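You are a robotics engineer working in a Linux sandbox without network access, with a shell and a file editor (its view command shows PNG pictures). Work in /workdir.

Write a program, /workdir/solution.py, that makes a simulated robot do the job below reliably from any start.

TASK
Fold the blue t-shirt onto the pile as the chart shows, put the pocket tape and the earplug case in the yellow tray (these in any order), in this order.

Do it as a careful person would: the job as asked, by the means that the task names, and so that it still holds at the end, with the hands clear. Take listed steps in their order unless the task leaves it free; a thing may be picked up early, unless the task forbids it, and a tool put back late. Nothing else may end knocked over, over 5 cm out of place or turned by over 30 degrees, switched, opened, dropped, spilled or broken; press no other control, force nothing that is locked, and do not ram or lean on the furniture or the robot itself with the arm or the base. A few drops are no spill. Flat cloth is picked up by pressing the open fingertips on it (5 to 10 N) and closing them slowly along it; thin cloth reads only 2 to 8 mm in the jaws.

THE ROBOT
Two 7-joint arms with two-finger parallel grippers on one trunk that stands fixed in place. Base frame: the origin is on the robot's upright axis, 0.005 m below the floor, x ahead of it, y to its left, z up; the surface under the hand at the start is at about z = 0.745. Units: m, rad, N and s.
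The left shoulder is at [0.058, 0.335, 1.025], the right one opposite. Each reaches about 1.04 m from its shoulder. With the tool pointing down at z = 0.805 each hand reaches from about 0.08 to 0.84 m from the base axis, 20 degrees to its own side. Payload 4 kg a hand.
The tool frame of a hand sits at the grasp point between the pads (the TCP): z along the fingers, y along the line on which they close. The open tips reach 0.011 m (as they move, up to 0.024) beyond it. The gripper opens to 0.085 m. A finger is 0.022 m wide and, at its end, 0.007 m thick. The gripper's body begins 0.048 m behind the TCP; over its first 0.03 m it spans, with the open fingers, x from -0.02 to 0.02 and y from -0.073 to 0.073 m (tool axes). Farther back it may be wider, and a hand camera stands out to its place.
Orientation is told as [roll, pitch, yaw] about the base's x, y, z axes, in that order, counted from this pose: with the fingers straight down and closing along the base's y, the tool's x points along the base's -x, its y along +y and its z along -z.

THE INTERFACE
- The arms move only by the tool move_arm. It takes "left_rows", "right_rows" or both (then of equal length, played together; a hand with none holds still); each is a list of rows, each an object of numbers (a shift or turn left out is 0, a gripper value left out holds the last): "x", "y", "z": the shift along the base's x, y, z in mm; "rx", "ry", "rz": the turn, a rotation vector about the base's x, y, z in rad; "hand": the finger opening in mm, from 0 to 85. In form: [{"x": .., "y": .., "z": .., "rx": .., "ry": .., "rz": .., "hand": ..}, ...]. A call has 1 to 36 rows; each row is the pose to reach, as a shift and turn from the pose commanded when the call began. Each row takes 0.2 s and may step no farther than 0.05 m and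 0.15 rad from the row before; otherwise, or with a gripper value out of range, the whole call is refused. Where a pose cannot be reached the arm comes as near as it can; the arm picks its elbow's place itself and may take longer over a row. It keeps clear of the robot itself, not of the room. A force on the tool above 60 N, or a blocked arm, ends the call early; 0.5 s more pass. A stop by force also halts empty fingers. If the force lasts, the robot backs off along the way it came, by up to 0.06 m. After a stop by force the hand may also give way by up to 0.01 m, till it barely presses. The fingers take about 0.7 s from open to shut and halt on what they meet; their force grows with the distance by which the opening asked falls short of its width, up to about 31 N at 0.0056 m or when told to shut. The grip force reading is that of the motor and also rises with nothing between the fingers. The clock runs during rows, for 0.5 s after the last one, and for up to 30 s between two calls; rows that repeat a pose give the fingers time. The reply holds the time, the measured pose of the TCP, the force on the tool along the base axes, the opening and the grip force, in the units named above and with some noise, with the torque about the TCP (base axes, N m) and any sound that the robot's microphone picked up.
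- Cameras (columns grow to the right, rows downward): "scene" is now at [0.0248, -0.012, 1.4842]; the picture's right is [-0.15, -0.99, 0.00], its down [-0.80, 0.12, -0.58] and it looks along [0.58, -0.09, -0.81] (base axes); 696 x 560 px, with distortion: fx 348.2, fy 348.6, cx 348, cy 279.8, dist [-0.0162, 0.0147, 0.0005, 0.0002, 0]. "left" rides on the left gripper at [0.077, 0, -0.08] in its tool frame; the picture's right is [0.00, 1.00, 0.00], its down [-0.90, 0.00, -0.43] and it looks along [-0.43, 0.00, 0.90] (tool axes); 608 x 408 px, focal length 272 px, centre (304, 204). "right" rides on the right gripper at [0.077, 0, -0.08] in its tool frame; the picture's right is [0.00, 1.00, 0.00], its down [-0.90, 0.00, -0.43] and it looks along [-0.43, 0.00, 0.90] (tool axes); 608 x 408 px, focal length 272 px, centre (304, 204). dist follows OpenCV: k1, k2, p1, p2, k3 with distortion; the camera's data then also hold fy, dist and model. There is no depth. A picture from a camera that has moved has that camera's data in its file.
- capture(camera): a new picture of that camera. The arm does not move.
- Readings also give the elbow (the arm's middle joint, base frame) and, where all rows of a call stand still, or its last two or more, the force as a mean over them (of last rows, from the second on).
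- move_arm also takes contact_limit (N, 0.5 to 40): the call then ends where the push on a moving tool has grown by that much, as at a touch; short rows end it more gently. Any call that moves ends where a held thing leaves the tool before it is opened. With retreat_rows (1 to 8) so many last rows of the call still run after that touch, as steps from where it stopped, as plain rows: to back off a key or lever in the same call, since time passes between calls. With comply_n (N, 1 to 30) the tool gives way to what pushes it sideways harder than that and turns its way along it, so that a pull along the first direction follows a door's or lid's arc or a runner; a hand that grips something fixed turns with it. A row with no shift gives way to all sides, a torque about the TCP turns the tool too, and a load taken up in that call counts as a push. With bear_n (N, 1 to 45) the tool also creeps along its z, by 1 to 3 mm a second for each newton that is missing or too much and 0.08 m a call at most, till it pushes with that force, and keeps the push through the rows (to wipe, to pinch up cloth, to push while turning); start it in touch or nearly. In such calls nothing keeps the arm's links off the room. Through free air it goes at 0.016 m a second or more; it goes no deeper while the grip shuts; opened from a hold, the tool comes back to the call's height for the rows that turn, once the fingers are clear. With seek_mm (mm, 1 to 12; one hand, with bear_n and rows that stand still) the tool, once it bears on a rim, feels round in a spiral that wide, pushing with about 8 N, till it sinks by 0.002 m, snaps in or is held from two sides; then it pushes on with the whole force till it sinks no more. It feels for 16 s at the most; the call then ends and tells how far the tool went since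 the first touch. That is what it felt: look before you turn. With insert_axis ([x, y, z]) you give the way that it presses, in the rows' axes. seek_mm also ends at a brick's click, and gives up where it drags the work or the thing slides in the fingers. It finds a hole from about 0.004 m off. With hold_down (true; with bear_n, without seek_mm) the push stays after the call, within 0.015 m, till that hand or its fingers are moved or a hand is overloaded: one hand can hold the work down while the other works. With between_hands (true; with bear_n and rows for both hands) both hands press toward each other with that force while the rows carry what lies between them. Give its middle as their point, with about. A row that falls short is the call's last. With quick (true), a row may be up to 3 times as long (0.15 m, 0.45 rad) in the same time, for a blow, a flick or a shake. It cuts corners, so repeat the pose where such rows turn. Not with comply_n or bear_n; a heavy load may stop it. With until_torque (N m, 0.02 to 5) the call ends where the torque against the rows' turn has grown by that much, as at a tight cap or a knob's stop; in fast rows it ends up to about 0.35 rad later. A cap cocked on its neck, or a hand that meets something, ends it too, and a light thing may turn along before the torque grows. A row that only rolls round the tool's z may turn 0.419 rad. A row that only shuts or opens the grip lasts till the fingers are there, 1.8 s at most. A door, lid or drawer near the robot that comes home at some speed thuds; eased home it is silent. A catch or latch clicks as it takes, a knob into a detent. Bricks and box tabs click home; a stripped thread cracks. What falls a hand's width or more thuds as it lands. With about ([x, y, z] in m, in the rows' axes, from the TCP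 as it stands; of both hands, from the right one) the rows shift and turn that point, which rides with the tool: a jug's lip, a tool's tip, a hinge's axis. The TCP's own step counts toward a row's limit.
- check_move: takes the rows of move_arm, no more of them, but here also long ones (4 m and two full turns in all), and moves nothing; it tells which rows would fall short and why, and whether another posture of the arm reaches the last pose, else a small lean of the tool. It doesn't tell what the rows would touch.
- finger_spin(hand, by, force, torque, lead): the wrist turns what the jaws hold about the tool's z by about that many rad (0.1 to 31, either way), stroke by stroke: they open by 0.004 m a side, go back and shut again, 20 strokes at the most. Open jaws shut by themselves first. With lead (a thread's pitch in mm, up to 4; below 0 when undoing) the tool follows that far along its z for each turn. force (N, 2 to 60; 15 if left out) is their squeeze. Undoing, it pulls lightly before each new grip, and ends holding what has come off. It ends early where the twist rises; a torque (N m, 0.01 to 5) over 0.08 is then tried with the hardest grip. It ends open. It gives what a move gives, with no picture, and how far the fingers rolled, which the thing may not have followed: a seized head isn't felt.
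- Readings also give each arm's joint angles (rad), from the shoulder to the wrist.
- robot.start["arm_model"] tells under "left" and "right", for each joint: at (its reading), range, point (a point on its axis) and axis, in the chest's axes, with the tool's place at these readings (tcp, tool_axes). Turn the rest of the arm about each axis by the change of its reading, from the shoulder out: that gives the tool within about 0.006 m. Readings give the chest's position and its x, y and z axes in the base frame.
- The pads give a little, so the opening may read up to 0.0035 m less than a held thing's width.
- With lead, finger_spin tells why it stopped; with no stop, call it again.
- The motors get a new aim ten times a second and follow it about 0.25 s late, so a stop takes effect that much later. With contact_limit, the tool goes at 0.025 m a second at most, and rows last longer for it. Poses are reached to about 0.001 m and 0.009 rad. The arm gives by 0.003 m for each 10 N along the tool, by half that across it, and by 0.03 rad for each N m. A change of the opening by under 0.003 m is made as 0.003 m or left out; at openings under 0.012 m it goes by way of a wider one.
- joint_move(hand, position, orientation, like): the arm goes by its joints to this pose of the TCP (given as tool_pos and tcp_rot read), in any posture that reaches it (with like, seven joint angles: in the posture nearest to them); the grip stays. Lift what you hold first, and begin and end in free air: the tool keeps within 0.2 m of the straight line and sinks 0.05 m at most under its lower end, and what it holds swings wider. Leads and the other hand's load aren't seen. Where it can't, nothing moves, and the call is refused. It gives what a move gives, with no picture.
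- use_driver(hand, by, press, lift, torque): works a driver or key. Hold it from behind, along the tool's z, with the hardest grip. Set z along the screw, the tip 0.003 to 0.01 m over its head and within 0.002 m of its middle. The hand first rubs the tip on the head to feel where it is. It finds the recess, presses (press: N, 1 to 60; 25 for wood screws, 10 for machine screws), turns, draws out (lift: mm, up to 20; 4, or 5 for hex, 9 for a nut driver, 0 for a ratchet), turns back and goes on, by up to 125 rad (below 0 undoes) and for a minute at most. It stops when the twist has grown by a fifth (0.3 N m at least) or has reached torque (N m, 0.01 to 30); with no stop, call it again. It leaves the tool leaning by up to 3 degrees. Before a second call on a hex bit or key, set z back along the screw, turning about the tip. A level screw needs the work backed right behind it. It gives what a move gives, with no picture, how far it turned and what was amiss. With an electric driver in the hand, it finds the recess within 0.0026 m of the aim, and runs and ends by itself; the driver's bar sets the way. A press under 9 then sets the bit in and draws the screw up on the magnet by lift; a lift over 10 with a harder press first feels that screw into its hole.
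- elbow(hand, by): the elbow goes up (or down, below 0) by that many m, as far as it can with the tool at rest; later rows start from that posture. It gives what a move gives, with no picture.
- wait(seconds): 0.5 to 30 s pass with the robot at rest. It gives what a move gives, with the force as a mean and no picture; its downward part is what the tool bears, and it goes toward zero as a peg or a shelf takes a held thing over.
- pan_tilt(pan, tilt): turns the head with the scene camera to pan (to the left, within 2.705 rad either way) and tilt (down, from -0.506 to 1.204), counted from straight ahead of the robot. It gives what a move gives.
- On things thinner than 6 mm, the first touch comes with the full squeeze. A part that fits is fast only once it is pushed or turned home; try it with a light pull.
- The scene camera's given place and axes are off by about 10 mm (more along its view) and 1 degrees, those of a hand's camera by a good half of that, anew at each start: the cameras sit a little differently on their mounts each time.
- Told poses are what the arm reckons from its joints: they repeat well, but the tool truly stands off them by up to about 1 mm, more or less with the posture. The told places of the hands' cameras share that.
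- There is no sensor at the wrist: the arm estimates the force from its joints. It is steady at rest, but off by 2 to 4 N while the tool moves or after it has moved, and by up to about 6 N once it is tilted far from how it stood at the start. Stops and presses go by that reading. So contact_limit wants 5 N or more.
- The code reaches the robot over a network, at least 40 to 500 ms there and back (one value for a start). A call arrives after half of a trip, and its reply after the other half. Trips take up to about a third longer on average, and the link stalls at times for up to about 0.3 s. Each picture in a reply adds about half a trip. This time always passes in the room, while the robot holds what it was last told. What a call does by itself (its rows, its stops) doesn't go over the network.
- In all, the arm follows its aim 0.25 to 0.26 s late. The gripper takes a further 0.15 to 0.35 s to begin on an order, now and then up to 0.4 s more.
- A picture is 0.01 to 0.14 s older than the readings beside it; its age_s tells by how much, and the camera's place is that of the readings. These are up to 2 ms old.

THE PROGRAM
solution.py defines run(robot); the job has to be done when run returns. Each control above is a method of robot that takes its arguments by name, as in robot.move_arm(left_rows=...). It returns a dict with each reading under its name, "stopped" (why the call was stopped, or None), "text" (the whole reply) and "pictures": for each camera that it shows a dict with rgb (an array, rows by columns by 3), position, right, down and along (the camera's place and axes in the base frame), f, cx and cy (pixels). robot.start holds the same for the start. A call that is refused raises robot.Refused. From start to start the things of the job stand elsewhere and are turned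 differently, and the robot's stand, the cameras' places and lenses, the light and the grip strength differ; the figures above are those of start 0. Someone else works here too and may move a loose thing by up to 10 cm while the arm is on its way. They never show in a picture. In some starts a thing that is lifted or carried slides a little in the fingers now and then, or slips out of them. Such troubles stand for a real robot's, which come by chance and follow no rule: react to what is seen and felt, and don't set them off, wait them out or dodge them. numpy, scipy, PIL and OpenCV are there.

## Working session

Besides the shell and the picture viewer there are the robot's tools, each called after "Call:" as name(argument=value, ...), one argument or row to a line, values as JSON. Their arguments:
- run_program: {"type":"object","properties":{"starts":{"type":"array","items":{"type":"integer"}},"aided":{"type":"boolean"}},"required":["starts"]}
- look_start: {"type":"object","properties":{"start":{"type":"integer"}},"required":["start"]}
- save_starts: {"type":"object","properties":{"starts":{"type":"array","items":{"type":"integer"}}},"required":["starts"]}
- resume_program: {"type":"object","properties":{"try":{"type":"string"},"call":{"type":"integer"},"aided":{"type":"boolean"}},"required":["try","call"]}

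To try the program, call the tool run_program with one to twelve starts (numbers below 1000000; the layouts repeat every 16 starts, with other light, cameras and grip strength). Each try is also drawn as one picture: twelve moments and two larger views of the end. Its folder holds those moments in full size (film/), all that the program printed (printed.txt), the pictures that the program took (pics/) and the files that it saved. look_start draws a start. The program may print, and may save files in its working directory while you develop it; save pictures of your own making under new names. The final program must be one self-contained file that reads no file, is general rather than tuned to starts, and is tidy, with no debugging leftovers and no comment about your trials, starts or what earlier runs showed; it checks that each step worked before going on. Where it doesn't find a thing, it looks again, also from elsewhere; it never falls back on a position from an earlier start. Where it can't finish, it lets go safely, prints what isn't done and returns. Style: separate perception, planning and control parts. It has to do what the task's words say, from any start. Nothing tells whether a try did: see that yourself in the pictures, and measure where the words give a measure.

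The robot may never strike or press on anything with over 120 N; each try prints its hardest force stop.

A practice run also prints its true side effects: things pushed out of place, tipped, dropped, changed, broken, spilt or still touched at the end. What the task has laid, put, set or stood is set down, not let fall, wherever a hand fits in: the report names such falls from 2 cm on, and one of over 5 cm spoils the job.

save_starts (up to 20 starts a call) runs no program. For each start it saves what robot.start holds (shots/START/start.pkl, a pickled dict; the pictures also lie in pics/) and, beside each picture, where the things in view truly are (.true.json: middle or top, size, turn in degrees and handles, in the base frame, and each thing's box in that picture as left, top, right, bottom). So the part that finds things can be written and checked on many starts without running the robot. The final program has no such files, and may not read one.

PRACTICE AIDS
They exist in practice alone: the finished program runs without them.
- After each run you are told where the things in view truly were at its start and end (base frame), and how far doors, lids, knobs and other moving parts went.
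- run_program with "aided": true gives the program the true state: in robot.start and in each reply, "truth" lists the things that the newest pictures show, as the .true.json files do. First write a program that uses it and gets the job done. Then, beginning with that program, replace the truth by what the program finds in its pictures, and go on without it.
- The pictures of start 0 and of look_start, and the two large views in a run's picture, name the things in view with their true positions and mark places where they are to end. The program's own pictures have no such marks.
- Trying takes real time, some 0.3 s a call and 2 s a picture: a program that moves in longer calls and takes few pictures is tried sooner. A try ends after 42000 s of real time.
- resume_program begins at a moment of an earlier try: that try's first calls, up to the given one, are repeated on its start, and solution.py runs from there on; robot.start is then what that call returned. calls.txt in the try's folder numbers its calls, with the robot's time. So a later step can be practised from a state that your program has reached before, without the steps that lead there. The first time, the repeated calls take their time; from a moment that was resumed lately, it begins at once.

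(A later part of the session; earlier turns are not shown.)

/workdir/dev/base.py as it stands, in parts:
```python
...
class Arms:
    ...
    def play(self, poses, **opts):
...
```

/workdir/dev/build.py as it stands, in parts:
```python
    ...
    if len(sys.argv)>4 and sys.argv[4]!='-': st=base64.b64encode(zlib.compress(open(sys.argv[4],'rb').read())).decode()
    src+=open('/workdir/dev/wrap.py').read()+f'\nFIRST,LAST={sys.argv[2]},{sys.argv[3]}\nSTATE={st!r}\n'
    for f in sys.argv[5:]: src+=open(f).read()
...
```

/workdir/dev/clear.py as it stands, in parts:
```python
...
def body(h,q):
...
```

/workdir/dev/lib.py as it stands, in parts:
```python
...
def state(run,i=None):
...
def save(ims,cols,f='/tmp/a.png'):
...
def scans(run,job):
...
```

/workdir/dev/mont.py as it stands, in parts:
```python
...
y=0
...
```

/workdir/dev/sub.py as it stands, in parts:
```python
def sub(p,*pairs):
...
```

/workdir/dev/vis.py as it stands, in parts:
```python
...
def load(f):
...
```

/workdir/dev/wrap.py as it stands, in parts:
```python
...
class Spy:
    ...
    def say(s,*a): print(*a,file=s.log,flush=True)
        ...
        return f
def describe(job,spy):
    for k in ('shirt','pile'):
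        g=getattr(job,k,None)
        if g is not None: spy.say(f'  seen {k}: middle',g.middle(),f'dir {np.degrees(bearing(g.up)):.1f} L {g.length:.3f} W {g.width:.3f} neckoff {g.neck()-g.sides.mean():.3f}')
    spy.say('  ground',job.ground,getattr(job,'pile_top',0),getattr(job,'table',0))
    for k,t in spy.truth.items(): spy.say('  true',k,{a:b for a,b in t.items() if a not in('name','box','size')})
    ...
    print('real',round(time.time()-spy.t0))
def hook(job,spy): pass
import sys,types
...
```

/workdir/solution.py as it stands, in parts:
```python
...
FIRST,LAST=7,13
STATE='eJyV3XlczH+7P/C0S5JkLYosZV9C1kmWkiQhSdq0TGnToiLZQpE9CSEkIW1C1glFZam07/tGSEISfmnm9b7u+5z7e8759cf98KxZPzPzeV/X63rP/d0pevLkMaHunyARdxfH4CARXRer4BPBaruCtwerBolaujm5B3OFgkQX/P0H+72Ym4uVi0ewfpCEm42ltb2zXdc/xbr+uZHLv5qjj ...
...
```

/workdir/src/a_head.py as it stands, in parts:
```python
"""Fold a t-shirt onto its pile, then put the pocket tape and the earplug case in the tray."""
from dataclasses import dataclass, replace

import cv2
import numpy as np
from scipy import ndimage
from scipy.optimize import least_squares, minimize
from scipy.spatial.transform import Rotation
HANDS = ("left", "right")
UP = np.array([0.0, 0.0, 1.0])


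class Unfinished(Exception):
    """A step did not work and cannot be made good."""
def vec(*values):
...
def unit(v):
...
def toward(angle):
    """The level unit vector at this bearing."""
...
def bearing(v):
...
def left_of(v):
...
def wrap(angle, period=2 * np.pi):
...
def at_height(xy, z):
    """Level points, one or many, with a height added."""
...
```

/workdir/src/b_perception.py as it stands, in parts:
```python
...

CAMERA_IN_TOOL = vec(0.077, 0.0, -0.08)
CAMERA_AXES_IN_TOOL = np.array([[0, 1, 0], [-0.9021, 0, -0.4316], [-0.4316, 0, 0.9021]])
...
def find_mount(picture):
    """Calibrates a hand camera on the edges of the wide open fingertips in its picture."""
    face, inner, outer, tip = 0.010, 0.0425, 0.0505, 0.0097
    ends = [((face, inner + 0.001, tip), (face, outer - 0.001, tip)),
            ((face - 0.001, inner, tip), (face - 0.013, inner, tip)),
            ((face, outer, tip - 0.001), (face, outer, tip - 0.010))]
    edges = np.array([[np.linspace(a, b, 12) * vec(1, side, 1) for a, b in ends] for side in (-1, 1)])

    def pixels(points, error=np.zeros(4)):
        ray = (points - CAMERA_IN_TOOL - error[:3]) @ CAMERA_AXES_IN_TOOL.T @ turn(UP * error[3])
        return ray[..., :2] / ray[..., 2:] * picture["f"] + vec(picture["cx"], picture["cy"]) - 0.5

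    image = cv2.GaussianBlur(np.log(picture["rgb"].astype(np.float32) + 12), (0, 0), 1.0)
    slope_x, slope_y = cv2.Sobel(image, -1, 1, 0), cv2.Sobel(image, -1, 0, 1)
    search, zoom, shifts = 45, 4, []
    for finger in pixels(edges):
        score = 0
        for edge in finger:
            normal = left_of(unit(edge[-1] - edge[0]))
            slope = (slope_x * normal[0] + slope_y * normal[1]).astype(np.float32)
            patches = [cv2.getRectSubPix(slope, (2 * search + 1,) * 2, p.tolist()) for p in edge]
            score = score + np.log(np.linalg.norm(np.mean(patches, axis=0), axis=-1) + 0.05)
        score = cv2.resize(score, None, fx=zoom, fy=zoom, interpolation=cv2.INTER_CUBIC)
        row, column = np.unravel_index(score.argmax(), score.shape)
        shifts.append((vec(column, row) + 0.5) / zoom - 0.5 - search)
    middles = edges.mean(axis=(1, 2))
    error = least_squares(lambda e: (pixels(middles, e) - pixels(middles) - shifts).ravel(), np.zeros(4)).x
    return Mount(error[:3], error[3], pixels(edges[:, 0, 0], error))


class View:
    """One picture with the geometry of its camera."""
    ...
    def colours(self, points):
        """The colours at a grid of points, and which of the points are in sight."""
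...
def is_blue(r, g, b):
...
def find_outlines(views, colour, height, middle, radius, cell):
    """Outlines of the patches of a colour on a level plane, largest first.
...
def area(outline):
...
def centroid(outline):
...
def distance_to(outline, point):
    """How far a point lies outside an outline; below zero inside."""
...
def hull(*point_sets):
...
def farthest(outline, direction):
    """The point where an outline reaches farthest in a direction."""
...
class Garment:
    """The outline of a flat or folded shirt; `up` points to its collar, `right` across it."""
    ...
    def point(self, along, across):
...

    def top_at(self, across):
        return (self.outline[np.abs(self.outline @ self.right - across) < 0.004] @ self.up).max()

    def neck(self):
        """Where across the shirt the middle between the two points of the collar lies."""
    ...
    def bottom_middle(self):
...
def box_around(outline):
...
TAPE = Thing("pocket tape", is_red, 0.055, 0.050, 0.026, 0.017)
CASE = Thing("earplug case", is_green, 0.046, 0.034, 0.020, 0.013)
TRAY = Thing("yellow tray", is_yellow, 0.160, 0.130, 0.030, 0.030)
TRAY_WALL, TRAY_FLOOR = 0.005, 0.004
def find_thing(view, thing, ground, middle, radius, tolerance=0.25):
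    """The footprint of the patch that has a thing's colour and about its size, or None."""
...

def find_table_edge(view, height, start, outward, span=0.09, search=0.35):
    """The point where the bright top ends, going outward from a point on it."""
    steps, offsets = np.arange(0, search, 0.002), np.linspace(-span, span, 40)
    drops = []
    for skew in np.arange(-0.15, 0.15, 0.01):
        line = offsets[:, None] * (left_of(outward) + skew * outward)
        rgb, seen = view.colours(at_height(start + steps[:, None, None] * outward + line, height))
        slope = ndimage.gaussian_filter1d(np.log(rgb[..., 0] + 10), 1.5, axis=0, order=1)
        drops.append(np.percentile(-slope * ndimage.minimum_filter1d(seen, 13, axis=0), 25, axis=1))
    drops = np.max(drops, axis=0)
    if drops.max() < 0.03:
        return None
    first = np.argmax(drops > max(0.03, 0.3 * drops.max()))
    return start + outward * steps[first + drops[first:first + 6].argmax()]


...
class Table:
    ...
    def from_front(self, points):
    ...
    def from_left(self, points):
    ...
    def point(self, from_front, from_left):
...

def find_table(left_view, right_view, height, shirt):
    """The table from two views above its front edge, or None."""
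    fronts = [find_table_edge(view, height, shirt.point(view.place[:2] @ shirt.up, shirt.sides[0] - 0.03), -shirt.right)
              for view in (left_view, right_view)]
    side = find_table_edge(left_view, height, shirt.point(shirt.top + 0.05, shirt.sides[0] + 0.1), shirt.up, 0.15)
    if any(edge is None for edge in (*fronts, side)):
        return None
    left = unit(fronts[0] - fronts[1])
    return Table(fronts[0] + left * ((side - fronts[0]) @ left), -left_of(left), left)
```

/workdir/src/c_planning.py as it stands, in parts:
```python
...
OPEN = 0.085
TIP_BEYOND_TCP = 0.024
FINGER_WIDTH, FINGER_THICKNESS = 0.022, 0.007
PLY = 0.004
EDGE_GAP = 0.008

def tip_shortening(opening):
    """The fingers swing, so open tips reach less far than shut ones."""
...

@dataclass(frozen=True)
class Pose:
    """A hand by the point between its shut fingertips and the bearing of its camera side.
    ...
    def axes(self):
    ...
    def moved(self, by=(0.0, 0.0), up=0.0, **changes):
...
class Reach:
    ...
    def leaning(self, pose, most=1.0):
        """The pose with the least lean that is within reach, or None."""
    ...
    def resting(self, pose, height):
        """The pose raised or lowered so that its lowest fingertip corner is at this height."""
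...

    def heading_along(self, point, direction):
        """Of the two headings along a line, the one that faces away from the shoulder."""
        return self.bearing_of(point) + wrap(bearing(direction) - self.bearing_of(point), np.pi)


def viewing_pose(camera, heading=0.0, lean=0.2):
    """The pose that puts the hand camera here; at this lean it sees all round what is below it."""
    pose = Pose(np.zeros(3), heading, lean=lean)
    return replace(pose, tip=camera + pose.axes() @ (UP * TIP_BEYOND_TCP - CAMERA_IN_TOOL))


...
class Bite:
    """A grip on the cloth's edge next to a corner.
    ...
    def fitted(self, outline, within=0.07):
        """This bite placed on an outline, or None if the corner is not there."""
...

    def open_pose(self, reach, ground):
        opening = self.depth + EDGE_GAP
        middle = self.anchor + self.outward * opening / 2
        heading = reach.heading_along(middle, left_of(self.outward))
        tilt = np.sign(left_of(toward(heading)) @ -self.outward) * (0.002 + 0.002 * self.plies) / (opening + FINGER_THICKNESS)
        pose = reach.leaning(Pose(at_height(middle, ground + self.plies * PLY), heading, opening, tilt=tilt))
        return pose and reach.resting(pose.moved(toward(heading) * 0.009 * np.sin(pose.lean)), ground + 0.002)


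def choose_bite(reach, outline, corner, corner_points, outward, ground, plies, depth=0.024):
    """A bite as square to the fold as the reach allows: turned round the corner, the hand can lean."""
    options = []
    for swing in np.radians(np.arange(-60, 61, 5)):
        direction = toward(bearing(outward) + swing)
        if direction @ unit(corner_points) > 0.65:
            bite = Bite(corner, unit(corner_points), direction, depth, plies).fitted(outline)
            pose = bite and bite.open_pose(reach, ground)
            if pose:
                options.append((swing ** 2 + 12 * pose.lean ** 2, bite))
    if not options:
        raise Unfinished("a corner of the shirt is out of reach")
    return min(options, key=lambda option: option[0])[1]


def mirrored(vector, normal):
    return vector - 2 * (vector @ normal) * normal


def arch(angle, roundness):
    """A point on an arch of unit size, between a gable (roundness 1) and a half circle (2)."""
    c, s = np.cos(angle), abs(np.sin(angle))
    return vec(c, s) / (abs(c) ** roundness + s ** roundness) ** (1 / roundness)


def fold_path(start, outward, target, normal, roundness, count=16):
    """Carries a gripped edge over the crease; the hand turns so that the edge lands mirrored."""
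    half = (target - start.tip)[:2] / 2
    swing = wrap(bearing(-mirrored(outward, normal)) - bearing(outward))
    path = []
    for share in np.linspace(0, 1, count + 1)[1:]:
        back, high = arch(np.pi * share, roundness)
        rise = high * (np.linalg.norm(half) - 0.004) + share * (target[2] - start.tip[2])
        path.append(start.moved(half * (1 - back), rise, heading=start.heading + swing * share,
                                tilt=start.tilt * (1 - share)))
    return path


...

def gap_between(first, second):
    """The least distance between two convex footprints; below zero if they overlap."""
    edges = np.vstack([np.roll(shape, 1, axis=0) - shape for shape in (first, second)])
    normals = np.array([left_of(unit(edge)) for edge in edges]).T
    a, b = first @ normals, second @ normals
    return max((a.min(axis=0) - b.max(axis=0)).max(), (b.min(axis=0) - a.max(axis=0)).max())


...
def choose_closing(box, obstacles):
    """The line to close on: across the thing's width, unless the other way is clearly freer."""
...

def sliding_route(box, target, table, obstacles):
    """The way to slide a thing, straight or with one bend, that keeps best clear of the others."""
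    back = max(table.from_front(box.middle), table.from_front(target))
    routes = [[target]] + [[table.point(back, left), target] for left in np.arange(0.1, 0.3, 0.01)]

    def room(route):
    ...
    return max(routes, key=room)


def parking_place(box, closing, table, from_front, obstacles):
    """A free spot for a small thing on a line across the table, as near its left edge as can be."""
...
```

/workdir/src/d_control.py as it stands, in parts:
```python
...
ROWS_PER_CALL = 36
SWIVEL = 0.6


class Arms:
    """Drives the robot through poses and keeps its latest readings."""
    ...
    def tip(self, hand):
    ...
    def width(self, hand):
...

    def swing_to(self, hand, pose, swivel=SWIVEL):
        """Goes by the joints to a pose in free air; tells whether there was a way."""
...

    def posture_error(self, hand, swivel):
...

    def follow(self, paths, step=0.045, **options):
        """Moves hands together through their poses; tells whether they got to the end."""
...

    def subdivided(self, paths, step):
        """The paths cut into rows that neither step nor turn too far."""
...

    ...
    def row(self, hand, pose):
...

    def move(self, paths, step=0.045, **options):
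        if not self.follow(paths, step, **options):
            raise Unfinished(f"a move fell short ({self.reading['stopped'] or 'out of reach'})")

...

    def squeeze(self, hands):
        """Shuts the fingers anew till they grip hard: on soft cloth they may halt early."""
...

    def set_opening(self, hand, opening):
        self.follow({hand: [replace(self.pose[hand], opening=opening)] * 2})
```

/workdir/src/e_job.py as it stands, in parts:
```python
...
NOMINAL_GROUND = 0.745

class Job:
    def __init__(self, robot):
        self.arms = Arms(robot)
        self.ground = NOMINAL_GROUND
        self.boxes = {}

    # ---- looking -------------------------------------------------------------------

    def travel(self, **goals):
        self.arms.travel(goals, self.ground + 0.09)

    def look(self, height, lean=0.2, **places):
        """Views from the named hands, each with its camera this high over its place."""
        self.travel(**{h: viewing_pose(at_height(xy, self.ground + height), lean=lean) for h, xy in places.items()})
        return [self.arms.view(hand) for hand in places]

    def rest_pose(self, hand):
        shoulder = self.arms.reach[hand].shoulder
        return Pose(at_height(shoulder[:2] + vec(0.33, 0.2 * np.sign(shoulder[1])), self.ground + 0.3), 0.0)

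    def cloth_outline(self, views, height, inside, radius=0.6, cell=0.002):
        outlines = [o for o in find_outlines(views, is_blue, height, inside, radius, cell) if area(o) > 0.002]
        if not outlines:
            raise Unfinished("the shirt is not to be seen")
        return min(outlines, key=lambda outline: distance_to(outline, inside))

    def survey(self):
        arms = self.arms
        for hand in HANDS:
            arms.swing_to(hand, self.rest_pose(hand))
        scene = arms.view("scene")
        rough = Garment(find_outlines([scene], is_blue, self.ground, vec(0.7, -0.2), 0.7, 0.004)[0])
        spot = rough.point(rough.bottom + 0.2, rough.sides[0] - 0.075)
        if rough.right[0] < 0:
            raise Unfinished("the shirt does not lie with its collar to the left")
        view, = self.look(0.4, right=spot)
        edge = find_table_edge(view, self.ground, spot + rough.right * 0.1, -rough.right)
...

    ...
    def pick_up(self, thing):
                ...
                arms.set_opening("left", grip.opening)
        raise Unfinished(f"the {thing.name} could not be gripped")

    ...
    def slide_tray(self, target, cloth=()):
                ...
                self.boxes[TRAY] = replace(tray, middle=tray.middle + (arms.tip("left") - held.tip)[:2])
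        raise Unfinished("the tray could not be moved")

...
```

```bash
cd /workdir && cat > /tmp/t.py <<'E'
exec(open('dev/lib.py').read())
j=state('017_start0'); s=scans('017_start0',j); save([s[0][0],s[0][1]],2,'/tmp/b.png')
E
python3 /tmp/t.py; cd runs/017_start0; F=""; for f in $(ls v*_s8_scene.jpg | head -4); do F="$F $f@180,60,560,340"; done; python3 ../../dev/mont.py /tmp/a.png 3 560 $F /tmp/b.png v*side*.jpg; grep "true blue" log.txt | sed -n 2p; awk '/STEP 10/,/Traceback/' log.txt | grep -vE "true|ground" | cut -c1-170 | grep -vE "^[0-9]+ move_arm[^s]*rows': [0-9]+}$" | cut -c1-150 | head -60
```

```text
  true blue t-shirt {'centre': [0.498, -0.289, 0.797], 'corners': [[0.646, -0.142, 0.795], [0.33, -0.174, 0.797], [0.361, -0.436, 0.798], [0.679, -0.398, 0.793]], 'top_z': 0.82, 'own_corners': [[0.641, -0.208, 0.805], [0.651, -0.361, 0.797], [0.503, -0.222, 0.798], [0.504, -0.342, 0.789]], 'lies_open': 0.27, 'neck': [0.666, -0.267, 0.793]}
=== STEP 10 push_pile_back
      r [0.4162, -0.285, 1.1411] F [0.6, 1.0, 0.1] w 0.0852 g 0.0 q [-1.6  0.3 -2.2  1.8  0.5  1.2 -0.6]
56 capture right
      r [0.4972, -0.1185, 0.8853] F [0.4, 0.1, 0.0] w 0.0704 g 0.1 q [-2.  -0.9 -2.1  1.5 -0.5  1.2 -1.5]
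58 joint_move t=429.8 real=602 {'hand': 'right'}
      r [0.4968, -0.1181, 0.8867] F [0.2, -0.5, 0.2] w 0.0704 g 0.0 q [ 0.1  0.8 -0.8  1.5  0.8  1.3 -2.6]
      r [0.4968, -0.1176, 0.7655] F [1.0, 0.0, 0.4] w 0.0704 g 0.1 q [ 0.2  1.  -0.7  1.6  0.9  1.1 -2.7]
      r [0.5568, -0.6123, 0.765] F [0.6, 0.5, -0.4] w 0.0704 g 0.0 q [-0.8  1.  -0.7  1.5  1.   1.  -1.8]
      r [0.5555, -0.5813, 0.7708] F [-0.8, -1.2, 1.1] w 0.0704 g 0.0 q [-0.7  1.  -0.7  1.6  1.   0.9 -1.9]
      r [0.4766, -0.756, 1.1406] F [0.7, 1.0, 0.3] w 0.0852 g 0.0 q [-1.4  0.8 -1.5  0.9  0.8  1.6  0.4]
63 joint_move t=445.6 real=707 {'hand': 'right'}
      r [0.4765, -0.756, 1.1405] F [0.9, 0.4, -0.5] w 0.0852 g 0.0 q [-1.3  0.6 -0.8  0.9  0.2  1.4  0.7]
64 capture right
  seen shirt: middle [0.502 0.108] dir 91.4 L 0.360 W 0.276 neckoff 0.009
  seen pile: middle [ 0.506 -0.286] dir 3.8 L 0.352 W 0.270 neckoff -0.002
=== STEP 11 fill_tray
      r [0.3914, -0.5304, 1.0693] F [0.4, 0.4, 1.0] w 0.0852 g 0.0 q [-1.2  0.3 -0.9  1.6  0.2  1.4  0.3]
      l [0.7814, 0.3643, 0.9516] F [-0.3, 0.8, 2.0] w 0.0852 g 0.0 q [-0.2  1.1 -0.9  0.6  0.8  1.5 -0.2]
67 capture left
      l [0.7972, 0.4264, 0.8584] F [1.4, 0.4, 0.2] w 0.0284 g 0.1 q [-0.3  1.2 -0.8  0.5  0.8  1.4 -0.1]
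      l [0.7987, 0.4264, 0.8085] F [0.0, 0.1, 1.0] w 0.0284 g 0.0 q [-0.3  1.3 -0.8  0.4  0.8  1.4 -0. ]
70 move_arm t=457.2 real=717 {'left_rows': 7, 'contact_limit': 8}
      l [0.7982, 0.4262, 0.7779] F [-0.2, -0.1, 1.4] w 0.0284 g 0.0 q [-0.3  1.4 -0.8  0.5  0.8  1.4 -0.1]
      l [0.7984, 0.4267, 0.7783] F [0.4, -0.7, 0.5] w 0.004 g 27.7 q [-0.3  1.4 -0.8  0.4  0.8  1.4 -0. ]
      l [0.4971, 0.2912, 0.7791] F [1.2, -0.1, -1.1] w 0.004 g 27.8 q [-0.4  0.8 -0.8  2.   1.   0.7 -1. ]
      l [0.4972, 0.2913, 0.779] F [-0.3, 1.8, 0.4] w 0.028 g 0.0 q [-0.4  0.8 -0.8  2.   1.   0.7 -1. ]
      l [0.48, 0.2283, 0.9506] F [0.6, 1.6, 0.9] w 0.0852 g 0.0 q [-0.5  0.5 -1.1  1.9  0.7  0.9 -0.9]
75 capture left
      l [0.4799, 0.2289, 0.9518] F [-0.1, 0.7, 0.3] w 0.0852 g 0.0 q [-0.5  0.5 -1.1  1.9  0.7  0.9 -0.9]
77 capture left
      l [0.6344, 0.3456, 0.9506] F [-0.5, 0.9, 1.3] w 0.0852 g 0.0 q [-0.5  0.8 -1.   1.4  0.8  1.2 -0.5]
79 capture left
      l [0.6346, 0.3457, 1.1318] F [1.1, 0.6, 1.3] w 0.0852 g 0.0 q [-0.5  0.7 -1.1  0.9  0.6  1.6 -0.3]
81 capture left
      l [0.3784, 0.2859, 0.9506] F [0.9, 1.7, 2.1] w 0.0852 g 0.1 q [-1.   0.2 -1.4  2.2  0.4  0.8 -0.6]
83 capture left
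      l [0.4365, 0.2872, 0.859] F [0.0, 0.9, -0.2] w 0.0852 g 0.1 q [-0.7  0.9 -1.3  2.   1.   1.1  0.5]
      l [0.4345, 0.2867, 0.8192] F [0.2, 0.7, 0.9] w 0.0852 g 0.0 q [-0.6  0.9 -1.2  2.   1.1  1.   0.4]
86 capture left
87 move_arm t=483.9 real=744 {'left_rows': 11, 'contact_limit': 8} stopped in row 9 (left hand): the force on the tool changed by as much as was asked
      l [0.4334, 0.2872, 0.7907] F [-0.6, -0.1, 2.0] w 0.0704 g 0.6 q [-0.6  1.  -1.2  2.1  1.1  1.   0.4]
      l [0.3754, 0.2875, 0.9507] F [1.3, 0.6, 1.4] w 0.0852 g 0.1 q [-1.1  0.2 -1.4  2.2  0.4  0.8 -0.5]
89 capture left
      l [0.4344, 0.2867, 0.8591] F [0.0, 1.0, 0.4] w 0.0852 g 0.0 q [-0.7  0.9 -1.3  2.   1.   1.1  0.5]
      l [0.4349, 0.2887, 0.8198] F [1.0, 0.5, 1.3] w 0.0852 g 0.1 q [-0.6  0.9 -1.2  2.   1.   1.   0.5]
92 capture left
93 move_arm t=495.9 real=755 {'left_rows': 12, 'contact_limit': 8} stopped in row 10 (left hand): the force on the tool changed by as much as was aske
      l [0.4334, 0.2868, 0.7904] F [-1.5, 1.3, 2.9] w 0.0704 g 0.3 q [-0.6  1.  -1.2  2.1  1.1  1.   0.4]
      l [0.3744, 0.2867, 0.9505] F [0.9, 1.2, -0.1] w 0.0852 g 0.0 q [-1.1  0.2 -1.4  2.2  0.4  0.8 -0.6]
95 capture left
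      l [0.4323, 0.2873, 0.8591] F [0.2, -0.7, 1.4] w 0.0852 g 0.2 q [-0.7  0.9 -1.3  2.   1.   1.1  0.5]
      l [0.4318, 0.2874, 0.8189] F [-0.1, -0.9, 0.2] w 0.0852 g 0.0 q [-0.6  0.9 -1.2  2.   1.1  1.   0.4]
98 capture left
99 move_arm t=506.9 real=765 {'left_rows': 11, 'contact_limit': 8} stopped in row 9 (left hand): the force on the tool changed by as much as was asked
      l [0.4316, 0.2875, 0.7909] F [-1.1, -0.2, 2.8] w 0.0704 g 0.4 q [-0.6  1.  -1.2  2.1  1.1  1.   0.4]
      l [0.3723, 0.2874, 0.9503] F [0.1, 1.0, 0.9] w 0.0852 g 0.1 q [-1.1  0.2 -1.4  2.2  0.4  0.8 -0.5]
101 capture left
      l [0.4327, 0.287, 0.859] F [0.3, -0.8, -0.3] w 0.0852 g 0.2 q [-0.7  0.9 -1.3  2.   0.9  1.1  0.5]
      l [0.4329, 0.2868, 0.8194] F [0.4, 0.3, 1.8] w 0.0852 g 0.1 q [-0.6  0.9 -1.2  2.   1.   1.   0.4]
104 capture left
```

View /tmp/a.png

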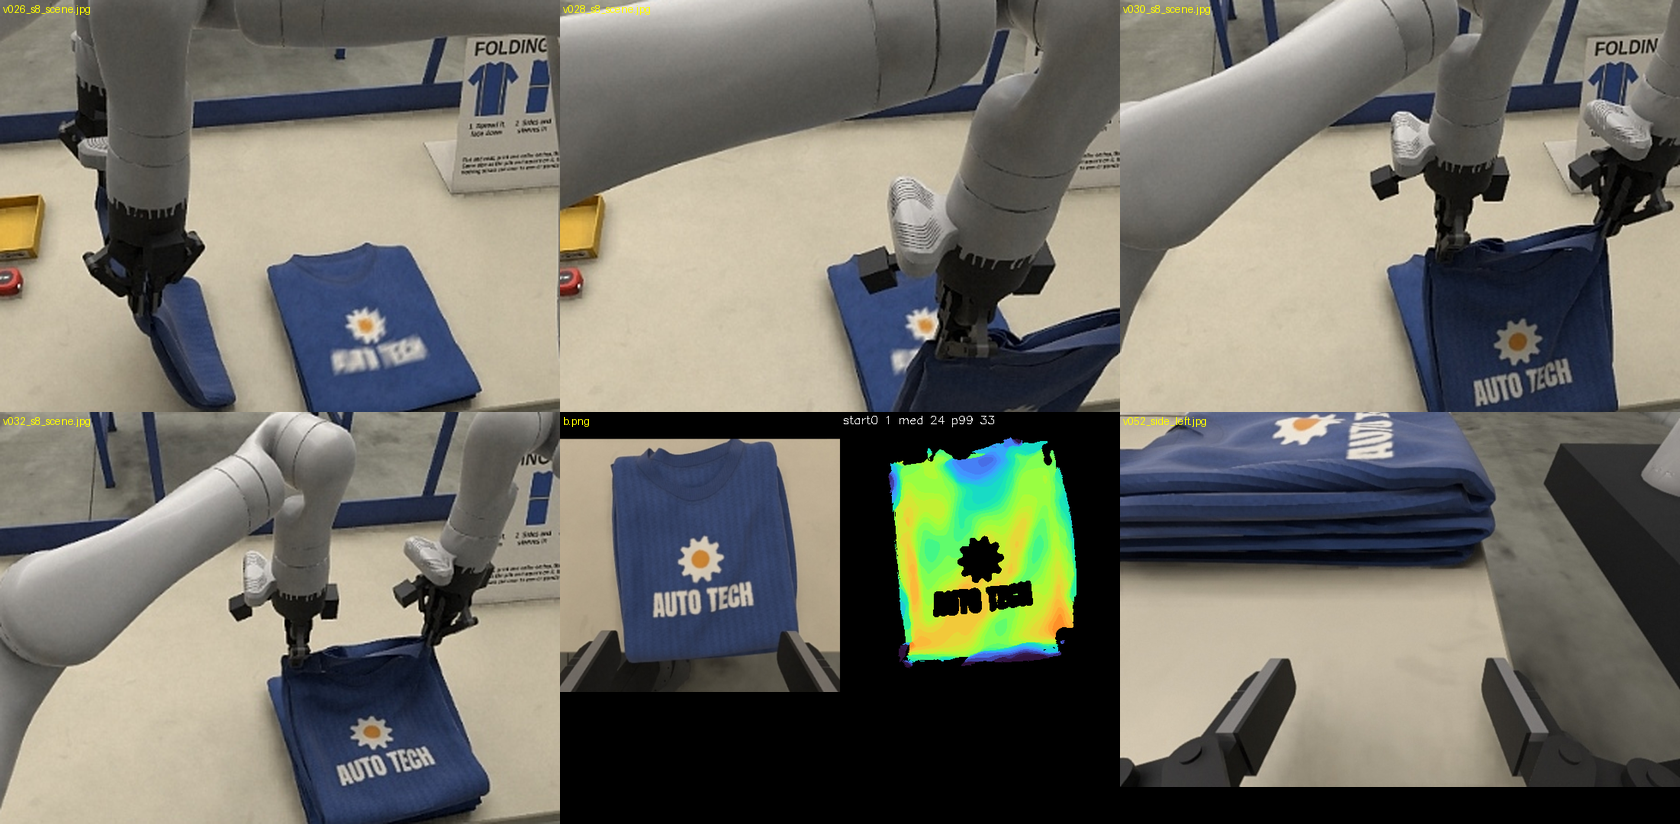

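```bash
cd /workdir && python3 - <<'E'
import json,glob
for i in (0,1,2,3,4,17):
    seen=set()
    for f in glob.glob(f'shots/{i}/pics/*.true.json'):
        for t in json.load(open(f))['things']:
            if 'shirt' in t['name'] and str(t['centre']) not in seen:
                seen.add(str(t['centre'])); print(i,t['name'],t.get('size'),t['centre'],t.get('yaw'),t.get('foot_top_z'))
E
cd runs/017_start0; python3 ../../dev/mont.py /tmp/a.png 4 450 v064*.jpg v067*.jpg v075*.jpg v086*.jpg
```

```text
0 blue t-shirt None [0.732, -0.195, 0.747] None None
1 blue t-shirt None [0.723, -0.247, 0.733] None None
2 blue t-shirt None [0.692, -0.173, 0.737] None None
3 blue t-shirt None [0.739, -0.256, 0.742] None None
4 blue t-shirt None [0.759, -0.153, 0.735] None None
17 blue t-shirt None [0.723, -0.247, 0.735] None None
```

View /tmp/a.png

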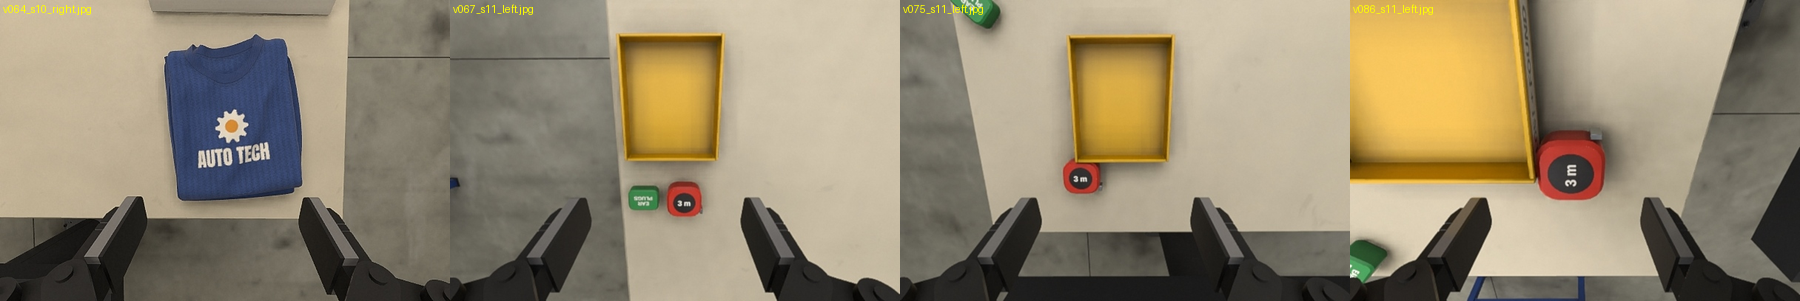

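```bash
cd /workdir && mkdir -p old && cp -r src old/src_v1 && cat > /tmp/e.py <<'E'
exec(open('dev/sub.py').read())
sub('a_head.py',
('"""Fold a t-shirt onto its pile, then put the pocket tape and the earplug case in the tray."""','''"""Folds a t-shirt onto its pile, then puts the pocket tape and the earplug case in the tray.

Both hands meet only over the front left of the table. So the tray and the small things
are set aside, the shirt is folded there and the pile is drawn next to it; the pile and
the tray go back to their places before the tray is filled.
"""'''),
("from dataclasses import dataclass, replace\n","from dataclasses import dataclass, replace\nfrom itertools import chain\n"),
("least_squares, minimize","least_squares"),
("UP = np.array([0.0, 0.0, 1.0])\n","UP = np.array([0.0, 0.0, 1.0])\nNOMINAL_GROUND = 0.745\n"))

sub('b_perception.py',
("CAMERA_IN_TOOL = vec","WORK_MIDDLE, WORK_RADIUS = vec(0.7, -0.25), 0.8\nCAMERA_IN_TOOL = vec"),
("    def top_at(self, across):",'''    def edge(self, along, across):
        """How far the shirt reaches in one of its four directions."""
        return {(1, 0): self.top, (-1, 0): -self.bottom, (0, 1): self.sides[1], (0, -1): -self.sides[0]}[along, across]

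    def top_at(self, across):'''),
("@dataclass\nclass Box:",'''def find_flat_shirt(view, ground):
    """The blue patch that is as large as a spread shirt, or None."""
    outlines = find_outlines([view], is_blue, ground, WORK_MIDDLE, WORK_RADIUS, 0.004)
    return Garment(outlines[0]) if outlines and area(outlines[0]) > 0.25 else None


def find_pile_middle(view, height, shirt):
    """The middle of a broad blue patch beside the shirt, or None."""
    for outline in find_outlines([view], is_blue, height, WORK_MIDDLE, WORK_RADIUS, 0.004):
        if area(outline) > 0.03 and box_around(outline).width > 0.14:
            if distance_to(shirt.outline, centroid(outline)) > 0.03:
                return centroid(outline)
    return None


def shows_print(view, garment, height):
    """Whether a folded shirt has its print, which is not blue, on top."""
    along, across = np.meshgrid(np.linspace(-0.12, 0.06, 60), np.linspace(-0.08, 0.08, 60))
    rgb, _ = view.colours(at_height(garment.middle() + garment.point(along[..., None], across[..., None]), height))
    return is_blue(*np.moveaxis(rgb, -1, 0)).mean() < 0.92


@dataclass
class Box:'''),
("def find_table_edge(",'''def lies_in_tray(box, tray):
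    return all(distance_to(tray.corners(), corner) < 0.002 for corner in box.corners())


def find_table_edge('''),
('''def find_table(left_view, right_view, height, shirt):
    """The table from two views above its front edge, or None."""
    fronts = [find_table_edge(view, height, shirt.point(view.place[:2] @ shirt.up, shirt.sides[0] - 0.03), -shirt.right)
              for view in (left_view, right_view)]
''','''def find_front_edge(view, height, shirt):
    """The point of the table's front edge that lies below a view, or None."""
    return find_table_edge(view, height, shirt.point(view.place[:2] @ shirt.up, shirt.sides[0] - 0.02), -shirt.right)


def find_table(left_view, right_view, height, shirt):
    """The table from two views above its front edge, or None."""
    fronts = [find_front_edge(view, height, shirt) for view in (left_view, right_view)]
'''))

sub('c_planning.py',
(("def viewing_pose(","@dataclass(frozen=True)\nclass Bite"),'''def viewing_pose(camera, lean):
    """The pose that puts the hand camera here; leaning, it sees all round what is below it."""
    pose = Pose(np.zeros(3), 0.0, lean=lean)
    return replace(pose, tip=camera + pose.axes() @ (UP * TIP_BEYOND_TCP - CAMERA_IN_TOOL))


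@dataclass(frozen=True)
class Edge:
    """An edge of the shirt that both hands take. Directions are told along and across the shirt."""
    name: str
    outward: tuple
    corners: dict
    plies: int
    depth: float
    lean_cost: float
    crossed_arms: bool = False


NEAR_SIDE = Edge("near side", (0, -1), {"left": (0.27, -1), "right": (-1, -1)}, plies=1, depth=0.026, lean_cost=3)
FAR_SIDE = Edge("far side", (0, 1), {"left": (0.27, 1), "right": (-1, 1)}, plies=1, depth=0.028, lean_cost=3)
HEM = Edge("hem", (-1, 0), {"left": (-1, -1), "right": (-1, 1)}, plies=2, depth=0.03, lean_cost=12, crossed_arms=True)
SHOULDERS = Edge("shoulders", (1, 0), {"left": (0.7, 1), "right": (0.7, -1)}, plies=4, depth=0.055, lean_cost=12)


'''),
("    def heading_along(self, point, direction):",'''    def rest_pose(self):
        """Out of the way and out of the scene camera's sight."""
        return Pose(at_height(self.shoulder[:2] + vec(0.33, 0.2 * np.sign(self.shoulder[1])), NOMINAL_GROUND + 0.3), 0.0)

    def heading_along(self, point, direction):'''),
(("    def open_pose(self, reach, ground):","def mirrored("),'''    def open_pose(self, reach, ground):
        """The open hand just over the edge, its outer finger lowest; None if out of reach."""
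        opening = self.depth + EDGE_GAP
        middle = self.anchor + self.outward * opening / 2
        heading = reach.heading_along(middle, left_of(self.outward))
        slope = (0.002 + 0.002 * self.plies) / (opening + FINGER_THICKNESS)
        tilt = np.sign(left_of(toward(heading)) @ -self.outward) * slope
        pose = reach.leaning(Pose(at_height(middle, ground + self.plies * PLY), heading, opening, tilt=tilt))
        return pose and reach.resting(pose.moved(toward(heading) * 0.009 * np.sin(pose.lean)), ground + 0.002)

    def closing_path(self, start):
        """Shuts the hand slowly and shifts it so that the inner finger stays where it stands."""
        gaps = [*np.arange(start.opening, 0.012, -0.006)[1:], 0.0, 0.0]
        return [start.moved(-self.outward * (start.opening - max(gap, self.plies * PLY)) / 2, opening=gap)
                for gap in gaps]

    def fills(self, width):
        """Whether shut jaws of this width hold all the plies."""
        return width > (self.plies - 0.5) * SQUEEZED_PLY


def choose_bite(reach, shirt, edge, hand, ground):
    """A bite as square to the edge as the reach allows: turned round the corner, the hand can lean."""
    corner_points = unit(shirt.point(*edge.corners[hand]))
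    corner, options = farthest(shirt.outline, corner_points), []
    for swing in np.radians(np.arange(-55, 56, 5)):
        outward = toward(bearing(shirt.point(*edge.outward)) + swing)
        if outward @ corner_points > 0.55:
            bite = Bite(corner, corner_points, outward, edge.depth, edge.plies).fitted(shirt.outline)
            pose = bite and bite.open_pose(reach, ground)
            if pose:
                options.append((swing ** 2 + edge.lean_cost * pose.lean ** 2, bite))
    if not options:
        raise Unfinished(f"a corner of the {edge.name} is out of reach")
    return min(options, key=lambda option: option[0])[1]


def crease_of(shirt, edge, remaining):
    """Where, counted toward an edge, the crease lies that leaves so much of the shirt."""
    return remaining - shirt.edge(-edge.outward[0], -edge.outward[1])


def hands_needed(shirt, edge, crease):
    """The hands whose corners of an edge still lie beyond its crease."""
    corners = {hand: farthest(shirt.outline, shirt.point(*edge.corners[hand])) for hand in HANDS}
    hands = [hand for hand in HANDS if corners[hand] @ shirt.point(*edge.outward) > crease + 0.04]
    same_corner = np.linalg.norm(corners["left"] - corners["right"]) < 0.15
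    return hands[-1:] if same_corner else hands


'''),
("EDGE_GAP = 0.008","EDGE_GAP = 0.008"),
("PLY = 0.004\n","PLY, SQUEEZED_PLY = 0.004, 0.0014\n"),
(("def fold_path(","def gap_between("),'''def fold_path(reach, start, bite, normal, crease, height, roundness):
    """Carries a gripped edge over the crease; the hand turns so that the edge lands mirrored."""
    half = (crease - start.tip[:2] @ normal) * normal
    swing = wrap(bearing(-mirrored(bite.outward, normal)) - bearing(bite.outward))
    path = []
    for share in np.linspace(0, 1, 17)[1:]:
        back, high = arch(np.pi * share, roundness)
        rise = high * (np.linalg.norm(half) - 0.004) + share * (height - start.tip[2])
        path.append(start.moved(half * (1 - back), rise, heading=start.heading + swing * share,
                                tilt=start.tilt * (1 - share)))
    return path[:-1] + [reach.resting(path[-1], height)]


def smoothing_path(reach, start, outward, bite, height):
    """Lets go, and strokes the strip that stood between the pads flat with the inner finger."""
    opened = start.moved(outward * 0.005, opening=bite.plies * PLY + 0.012)
    low = reach.resting(replace(opened, tilt=0.0), height)
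    return [replace(start, opening=opened.opening), opened, low.moved(outward * 0.008),
            low.moved(outward * (bite.depth + 0.004)), low.moved(outward * (bite.depth + 0.008), 0.012),
            low.moved(outward * (bite.depth + 0.008), 0.05)]


def turn_over_path(start, bundle, pile, pile_top):
    """Lifts the folded shirt by its open end, turns it and lays it print up on the pile.

    The crease is hung in front of the pile and drawn over its edge, so that it cannot curl under."""
    crease, ground = bundle.bottom_middle(), start.tip[2]
    length, across = (start.tip[:2] - crease) @ np.column_stack([bundle.up, bundle.right])
    landing = pile.bottom_middle() + pile.up * ((pile.length - bundle.length) / 2 - 0.008)
    swing = wrap(bearing(-pile.up) - bearing(bundle.up))
    hanging = pile_top + length
    stations = [(crease, 0.8 * length, ground + 0.4 * length, 0.0),
                (crease, 0.5 * length, ground + 0.85 * length, 0.1),
                (crease, 0.2 * length, hanging + 0.03, 0.4),
                (landing, 0.05, hanging + 0.03, 1.0),
                (landing, 0.05, hanging - 0.03, 1.0)]
    for angle in np.linspace(np.pi / 2, 0, 9):
        laid, high = arch(angle, 1.6)
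        stations.append((landing, -laid * (length - 0.035 * high), pile_top + 0.022 + high * (length - 0.055), 1.0))
    path = []
    for foot, along, height, share in stations:
        up = toward(bearing(bundle.up) + swing * share)
        path.append(replace(start, tip=at_height(foot + up * along - left_of(up) * across, height),
                            heading=start.heading + swing * share, tilt=0.0))
    return path


def pushing_pose(reach, pile, ground):
    """Two fingertips against the foot of the pile's left side, the hand leaning clear of its top."""
    spot = pile.middle() - pile.right * (pile.width / 2 + 0.008)
    return reach.resting(Pose(at_height(spot, ground), bearing(pile.right), 0.07, lean=0.22), ground + 0.003)


'''),
("def sliding_route(box, target, table, obstacles):",'''def tray_grip(reach, tray, route, ground):
    """The hand astride the tray's left wall, leaning enough to reach all along the route."""
    heading = reach.heading_along(tray.middle, tray.along)
    wall = tray.middle + left_of(toward(heading)) * (TRAY.width - TRAY_WALL) / 2 - toward(heading) * 0.04
    grip = Pose(at_height(wall, ground + 0.012), heading, 0.028)
    poses = [reach.leaning(grip.moved(place - tray.middle)) for place in [tray.middle] + route]
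    if not all(poses):
        raise Unfinished("the tray is out of reach")
    return reach.resting(replace(grip, lean=max(pose.lean for pose in poses)), ground + 0.01)


def sliding_route(box, target, table, obstacles):'''))

sub('d_control.py',
("SWIVEL = 0.6\n","SWIVEL, WIDE_SWIVEL = 0.6, 1.4\nCLEAR_HEIGHT = NOMINAL_GROUND + 0.105\n"),
("    def swing_to(self",'''    def turn_head(self, pan):
        self.reading = self.robot.pan_tilt(pan=pan, tilt=0.95)

    def swing_to(self'''),
(("    def follow(self","    def subdivided("),'''    def play(self, rows, **options):
        """Runs rows of poses till a call stops or falls short; gives the rows that are left."""
        while rows:
            part, hands = rows[:ROWS_PER_CALL], list(rows[0])
            shifts = {hand + "_rows": [self.row(hand, poses[hand]) for poses in part] for hand in hands}
            self.reading = self.robot.move_arm(**shifts, **options)
            misses = [max(np.linalg.norm(poses[h].tip - self.tip(h)) for h in hands) for poses in part]
            arrived = not self.reading["stopped"] and misses[-1] < (0.03 if "bear_n" in options else 0.012)
            reached = len(part) - 1 - (0 if arrived else int(np.argmin(misses[::-1])))
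            self.pose.update({hand: replace(part[reached][hand], tip=self.tip(hand)) for hand in hands})
            if not arrived:
                return rows[reached:]
            rows = rows[ROWS_PER_CALL:]
        return []

    def follow(self, paths, step=0.045, **options):
        """Moves hands together through their poses; tells whether they got to the end."""
        return not self.play(self.subdivided(paths, step), **options)

    def move(self, paths, step=0.045, **options):
        """Moves hands to the end of their paths, even if one loses what it holds on the way."""
        rows = self.subdivided(paths, step)
        for _ in range(3):
            rows = self.play(rows, **options)
            if not rows:
                return
            if "left the tool" not in (self.reading["stopped"] or ""):
                break
        raise Unfinished(f"a move fell short ({self.reading['stopped'] or 'out of reach'})")

'''),
(('''    def move(self, paths, step=0.045, **options):
        if not''',"    def squeeze("),'''    def travel(self, goals, swivel=SWIVEL):
        """Takes empty hands to their goals, over all that is on the table and with the elbows outward."""
        def raised(pose):
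            return pose.moved(up=max(0.0, CLEAR_HEIGHT - pose.tip[2]))
        arrived = self.follow({h: [raised(self.pose[h]), raised(goal)] for h, goal in goals.items()})
        astray = [h for h in goals if not arrived or self.posture_error(h, swivel) > 0.6]
        for _ in range(2):
            astray = [h for h in astray if not self.swing_to(h, raised(goals[h]), swivel)]
        for hand in astray:
            if not arrived or self.posture_error(hand, swivel) > 1.5:
                self.start_afresh(hand, raised(goals[hand]), swivel)
        if not arrived or any(goal.tip[2] < CLEAR_HEIGHT for goal in goals.values()):
            self.move({hand: [raised(goal), goal] for hand, goal in goals.items()})

    def start_afresh(self, hand, goal, swivel):
        """Unwinds a twisted arm at its rest pose and comes from there."""
        rest = self.reach[hand].rest_pose()
        self.follow({hand: [rest]})
        self.swing_to(hand, rest)
        self.follow({hand: [goal]})
        self.swing_to(hand, goal, swivel)

    def rest(self, *hands):
        self.travel({hand: self.reach[hand].rest_pose() for hand in hands})

    def feel_down(self, hand, spot, height):
        """The height of the surface at a spot, felt with the shut fingertips near the height expected."""
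        start = Pose(at_height(spot, height + 0.04), 0.0, 0.0)
        self.travel({hand: start})
        if self.follow({hand: [start.moved(up=-0.085)]}, step=0.004, contact_limit=6):
            raise Unfinished("there is no surface where one was seen")
        return self.tip(hand)[2]

    def press(self, hands, force):
        self.move({hand: [self.pose[hand]] * 3 for hand in hands}, bear_n=force)

    def drag(self, hand, spot, height, shift, opening):
        """Slides cloth along by pressing two fingertips on it."""
        reach = self.reach[hand]
        pose = Pose(at_height(spot, height), reach.heading_along(spot, shift), opening)
        self.travel({hand: reach.resting(pose, height + 0.002)})
        self.press([hand], 5)
        self.move({hand: [self.pose[hand].moved(shift)]}, step=0.018, bear_n=5)

'''),
("""        self.follow({hand: [replace(self.pose[hand], opening=opening)] * 2})
""",'''        self.follow({hand: [replace(self.pose[hand], opening=opening)] * 2})

    def let_go(self, ground):
        """Lowers what the hands hold till it rests, and opens them."""
        hands = [h for h in HANDS if self.reading[h + "_grip_force"] > 3 and self.width(h) > SQUEEZED_PLY / 2]
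        if hands:
            lowered = {h: [self.reach[h].resting(self.pose[h], ground + 0.005)] for h in hands}
            self.follow(lowered, step=0.01, contact_limit=6)
        for hand in hands:
            self.set_opening(hand, min(OPEN, self.width(hand) + 0.025))
'''))
E
python3 /tmp/e.py; rm src/e_job.py
cat > src/e_scene.py <<'E'

# ======================================================================================
# Looking about: where to hold the cameras, and what is known of the table
# ======================================================================================

PILE_GUESS = 0.04


class Scene:
    """The latest knowledge of the table and of the things on it."""

    def __init__(self, arms):
        self.arms = arms
        self.ground = NOMINAL_GROUND
        self.table = self.shirt = self.pile = self.pile_top = None
        self.boxes = {}

    def look(self, height, lean, **places):
        """Views from the named hands, each with its camera this high over its place."""
        self.arms.travel({h: viewing_pose(at_height(xy, self.ground + height), lean) for h, xy in places.items()})
        return [self.arms.view(hand) for hand in places]

    def wide_views(self):
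        """Views of the table from one place after another."""
        for hand in HANDS:
            yield from self.look(0.48, 0.4, **{hand: self.arms.reach[hand].shoulder[:2] + vec(0.45, -0.1)})
        self.arms.rest(*HANDS)
        for pan in (0.3, -0.6, -0.15):
            self.arms.turn_head(pan)
            yield self.arms.view("scene")

    def search(self, name, find, views=()):
        """What `find` makes of the first view that shows it; after the given views it takes new ones."""
        for view in chain(views, self.wide_views()):
            found = find(view)
            if found is not None:
                return found
        raise Unfinished(f"the {name} is not to be seen")

    def survey(self):
        """Finds the shirt, the table, the pile and the small things, and feels the two heights."""
        arms = self.arms
        for hand in HANDS:
            arms.swing_to(hand, arms.reach[hand].rest_pose())
        overview = arms.view("scene")
        rough = self.search("spread shirt", lambda view: find_flat_shirt(view, self.ground), [overview])
        if rough.up[1] < 0.7:
            raise Unfinished("the shirt does not lie with its collar to the left")
        self.feel_ground(rough)
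        views = self.measure_table_and_shirt(rough)

        self.pile_top = self.ground + PILE_GUESS
        middle = self.search("pile", lambda view: find_pile_middle(view, self.pile_top, self.shirt), views[1:])
        pile = self.measure_pile(middle)
        self.pile_top = arms.feel_down("right", pile.middle() - pile.up * 0.06, self.pile_top + 0.01)
        self.measure_pile(pile.middle())
        arms.rest("right")
        for thing in (TAPE, CASE, TRAY):
            self.locate(thing, [views[0], overview])

    def feel_ground(self, rough):
        """Touches the bare table between its front edge and the shirt's body."""
        for height, along in ((0.4, 0.2), (0.47, 0.1), (0.33, 0.25)):
            view, = self.look(height, 0.2, right=rough.point(rough.bottom + along, rough.sides[0] - 0.075))
            edge = find_front_edge(view, self.ground, rough)
            if edge is not None:
                self.ground = self.arms.feel_down("right", edge + rough.right * 0.06, self.ground)
                return
        raise Unfinished("the table's edge is not to be seen")

    def measure_table_and_shirt(self, rough):
        """Measures both from four views; gives the two that were taken over the front edge."""
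        middle = rough.middle()
        ends = {"left": middle + rough.up * 0.24, "right": middle - rough.up * 0.22}
        for height, back in ((0.46, 0.3), (0.5, 0.36), (0.42, 0.25)):
            near = self.look(height, 0.3, **{h: ends[h] - vec(back, 0) for h in HANDS})
            far = self.look(0.44, 0.75, **{h: ends[h] - vec(0.04, 0) for h in HANDS})
            self.shirt = Garment(self.cloth_outline(near + far, self.ground + PLY, middle))
            self.table = find_table(*near, self.ground, self.shirt)
            if self.table:
                return near
        raise Unfinished("the table's corner is not to be seen")

    def cloth_outline(self, views, height, inside, radius=0.6, cell=0.002):
        """The outline of the cloth at or nearest to a point."""
        outlines = [o for o in find_outlines(views, is_blue, height, inside, radius, cell) if area(o) > 0.002]
        if not outlines:
            raise Unfinished("there is no cloth where it should lie")
        return min(outlines, key=lambda outline: distance_to(outline, inside))

    def measure_shirt(self, middle, plies):
        up = self.shirt.up
        views = self.look(0.46, 0.3, left=middle + up * 0.2, right=middle - up * 0.2 - vec(0.04, 0))
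        self.shirt = Garment(self.cloth_outline(views, self.ground + plies * PLY * 0.7, middle), up)
        return self.shirt

    def measure_pile(self, middle, plies=0):
        """The outline of the pile, with so many plies of the shirt on it."""
        views = self.look(0.5, 0.4, right=middle - vec(0.05, 0))
        outline = self.cloth_outline(views, self.pile_top + (plies - 2) * PLY, middle, 0.35, 0.0015)
        self.pile = Garment(outline, self.table.away)
        return self.pile

    def refit(self, hand, bite):
        """A bite placed anew on the close view of the hand that hovers over it."""
        height = self.ground + bite.plies * PLY * 0.7
        return bite.fitted(self.cloth_outline([self.arms.view(hand)], height, bite.anchor, 0.12, 0.0007), 0.05)

    def locate(self, thing, views=()):
        """Looks at a thing from above, and searches for it if it is not where it was."""
        def find_roughly(view):
            return find_thing(view, thing, self.ground, self.table.point(0.35, 0.3), 0.45, tolerance=0.6)
        for tolerance in (0.25, 0.25, 0.6, 0.6):
            guess = self.boxes.pop(thing, None) or self.search(thing.name, find_roughly, views)
            view, = self.look(0.3, 0.2, left=guess.middle)
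            box, views = find_thing(view, thing, self.ground, guess.middle, 0.25, tolerance), ()
            if box:
                self.boxes[thing] = box
                if np.linalg.norm(box.middle - guess.middle) < 0.05:
                    return box
        raise Unfinished(f"the {thing.name} is not to be seen")

    def footprints(self, without):
        return [box.corners() for thing, box in self.boxes.items() if thing != without]

    def lane(self):
        """From how far to how far behind the front edge the folded shirt is to lie."""
        front = max(0.015, 0.355 - self.table.point(0, 0.7)[0])
        return front, front + self.pile.width

E
cat > src/f_job.py <<'E'

# ======================================================================================
# The job: each step looks, plans, acts and checks
# ======================================================================================

class TrayWork:
    """Handles the tray and the two small things, with the left hand."""

    def __init__(self, arms, scene):
        self.arms, self.scene, self.reach = arms, scene, arms.reach["left"]
        self.tray_home = None

    def make_room(self):
        """Sets the tray and the small things behind the lane in which the shirt is folded."""
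        scene, table = self.scene, self.scene.table
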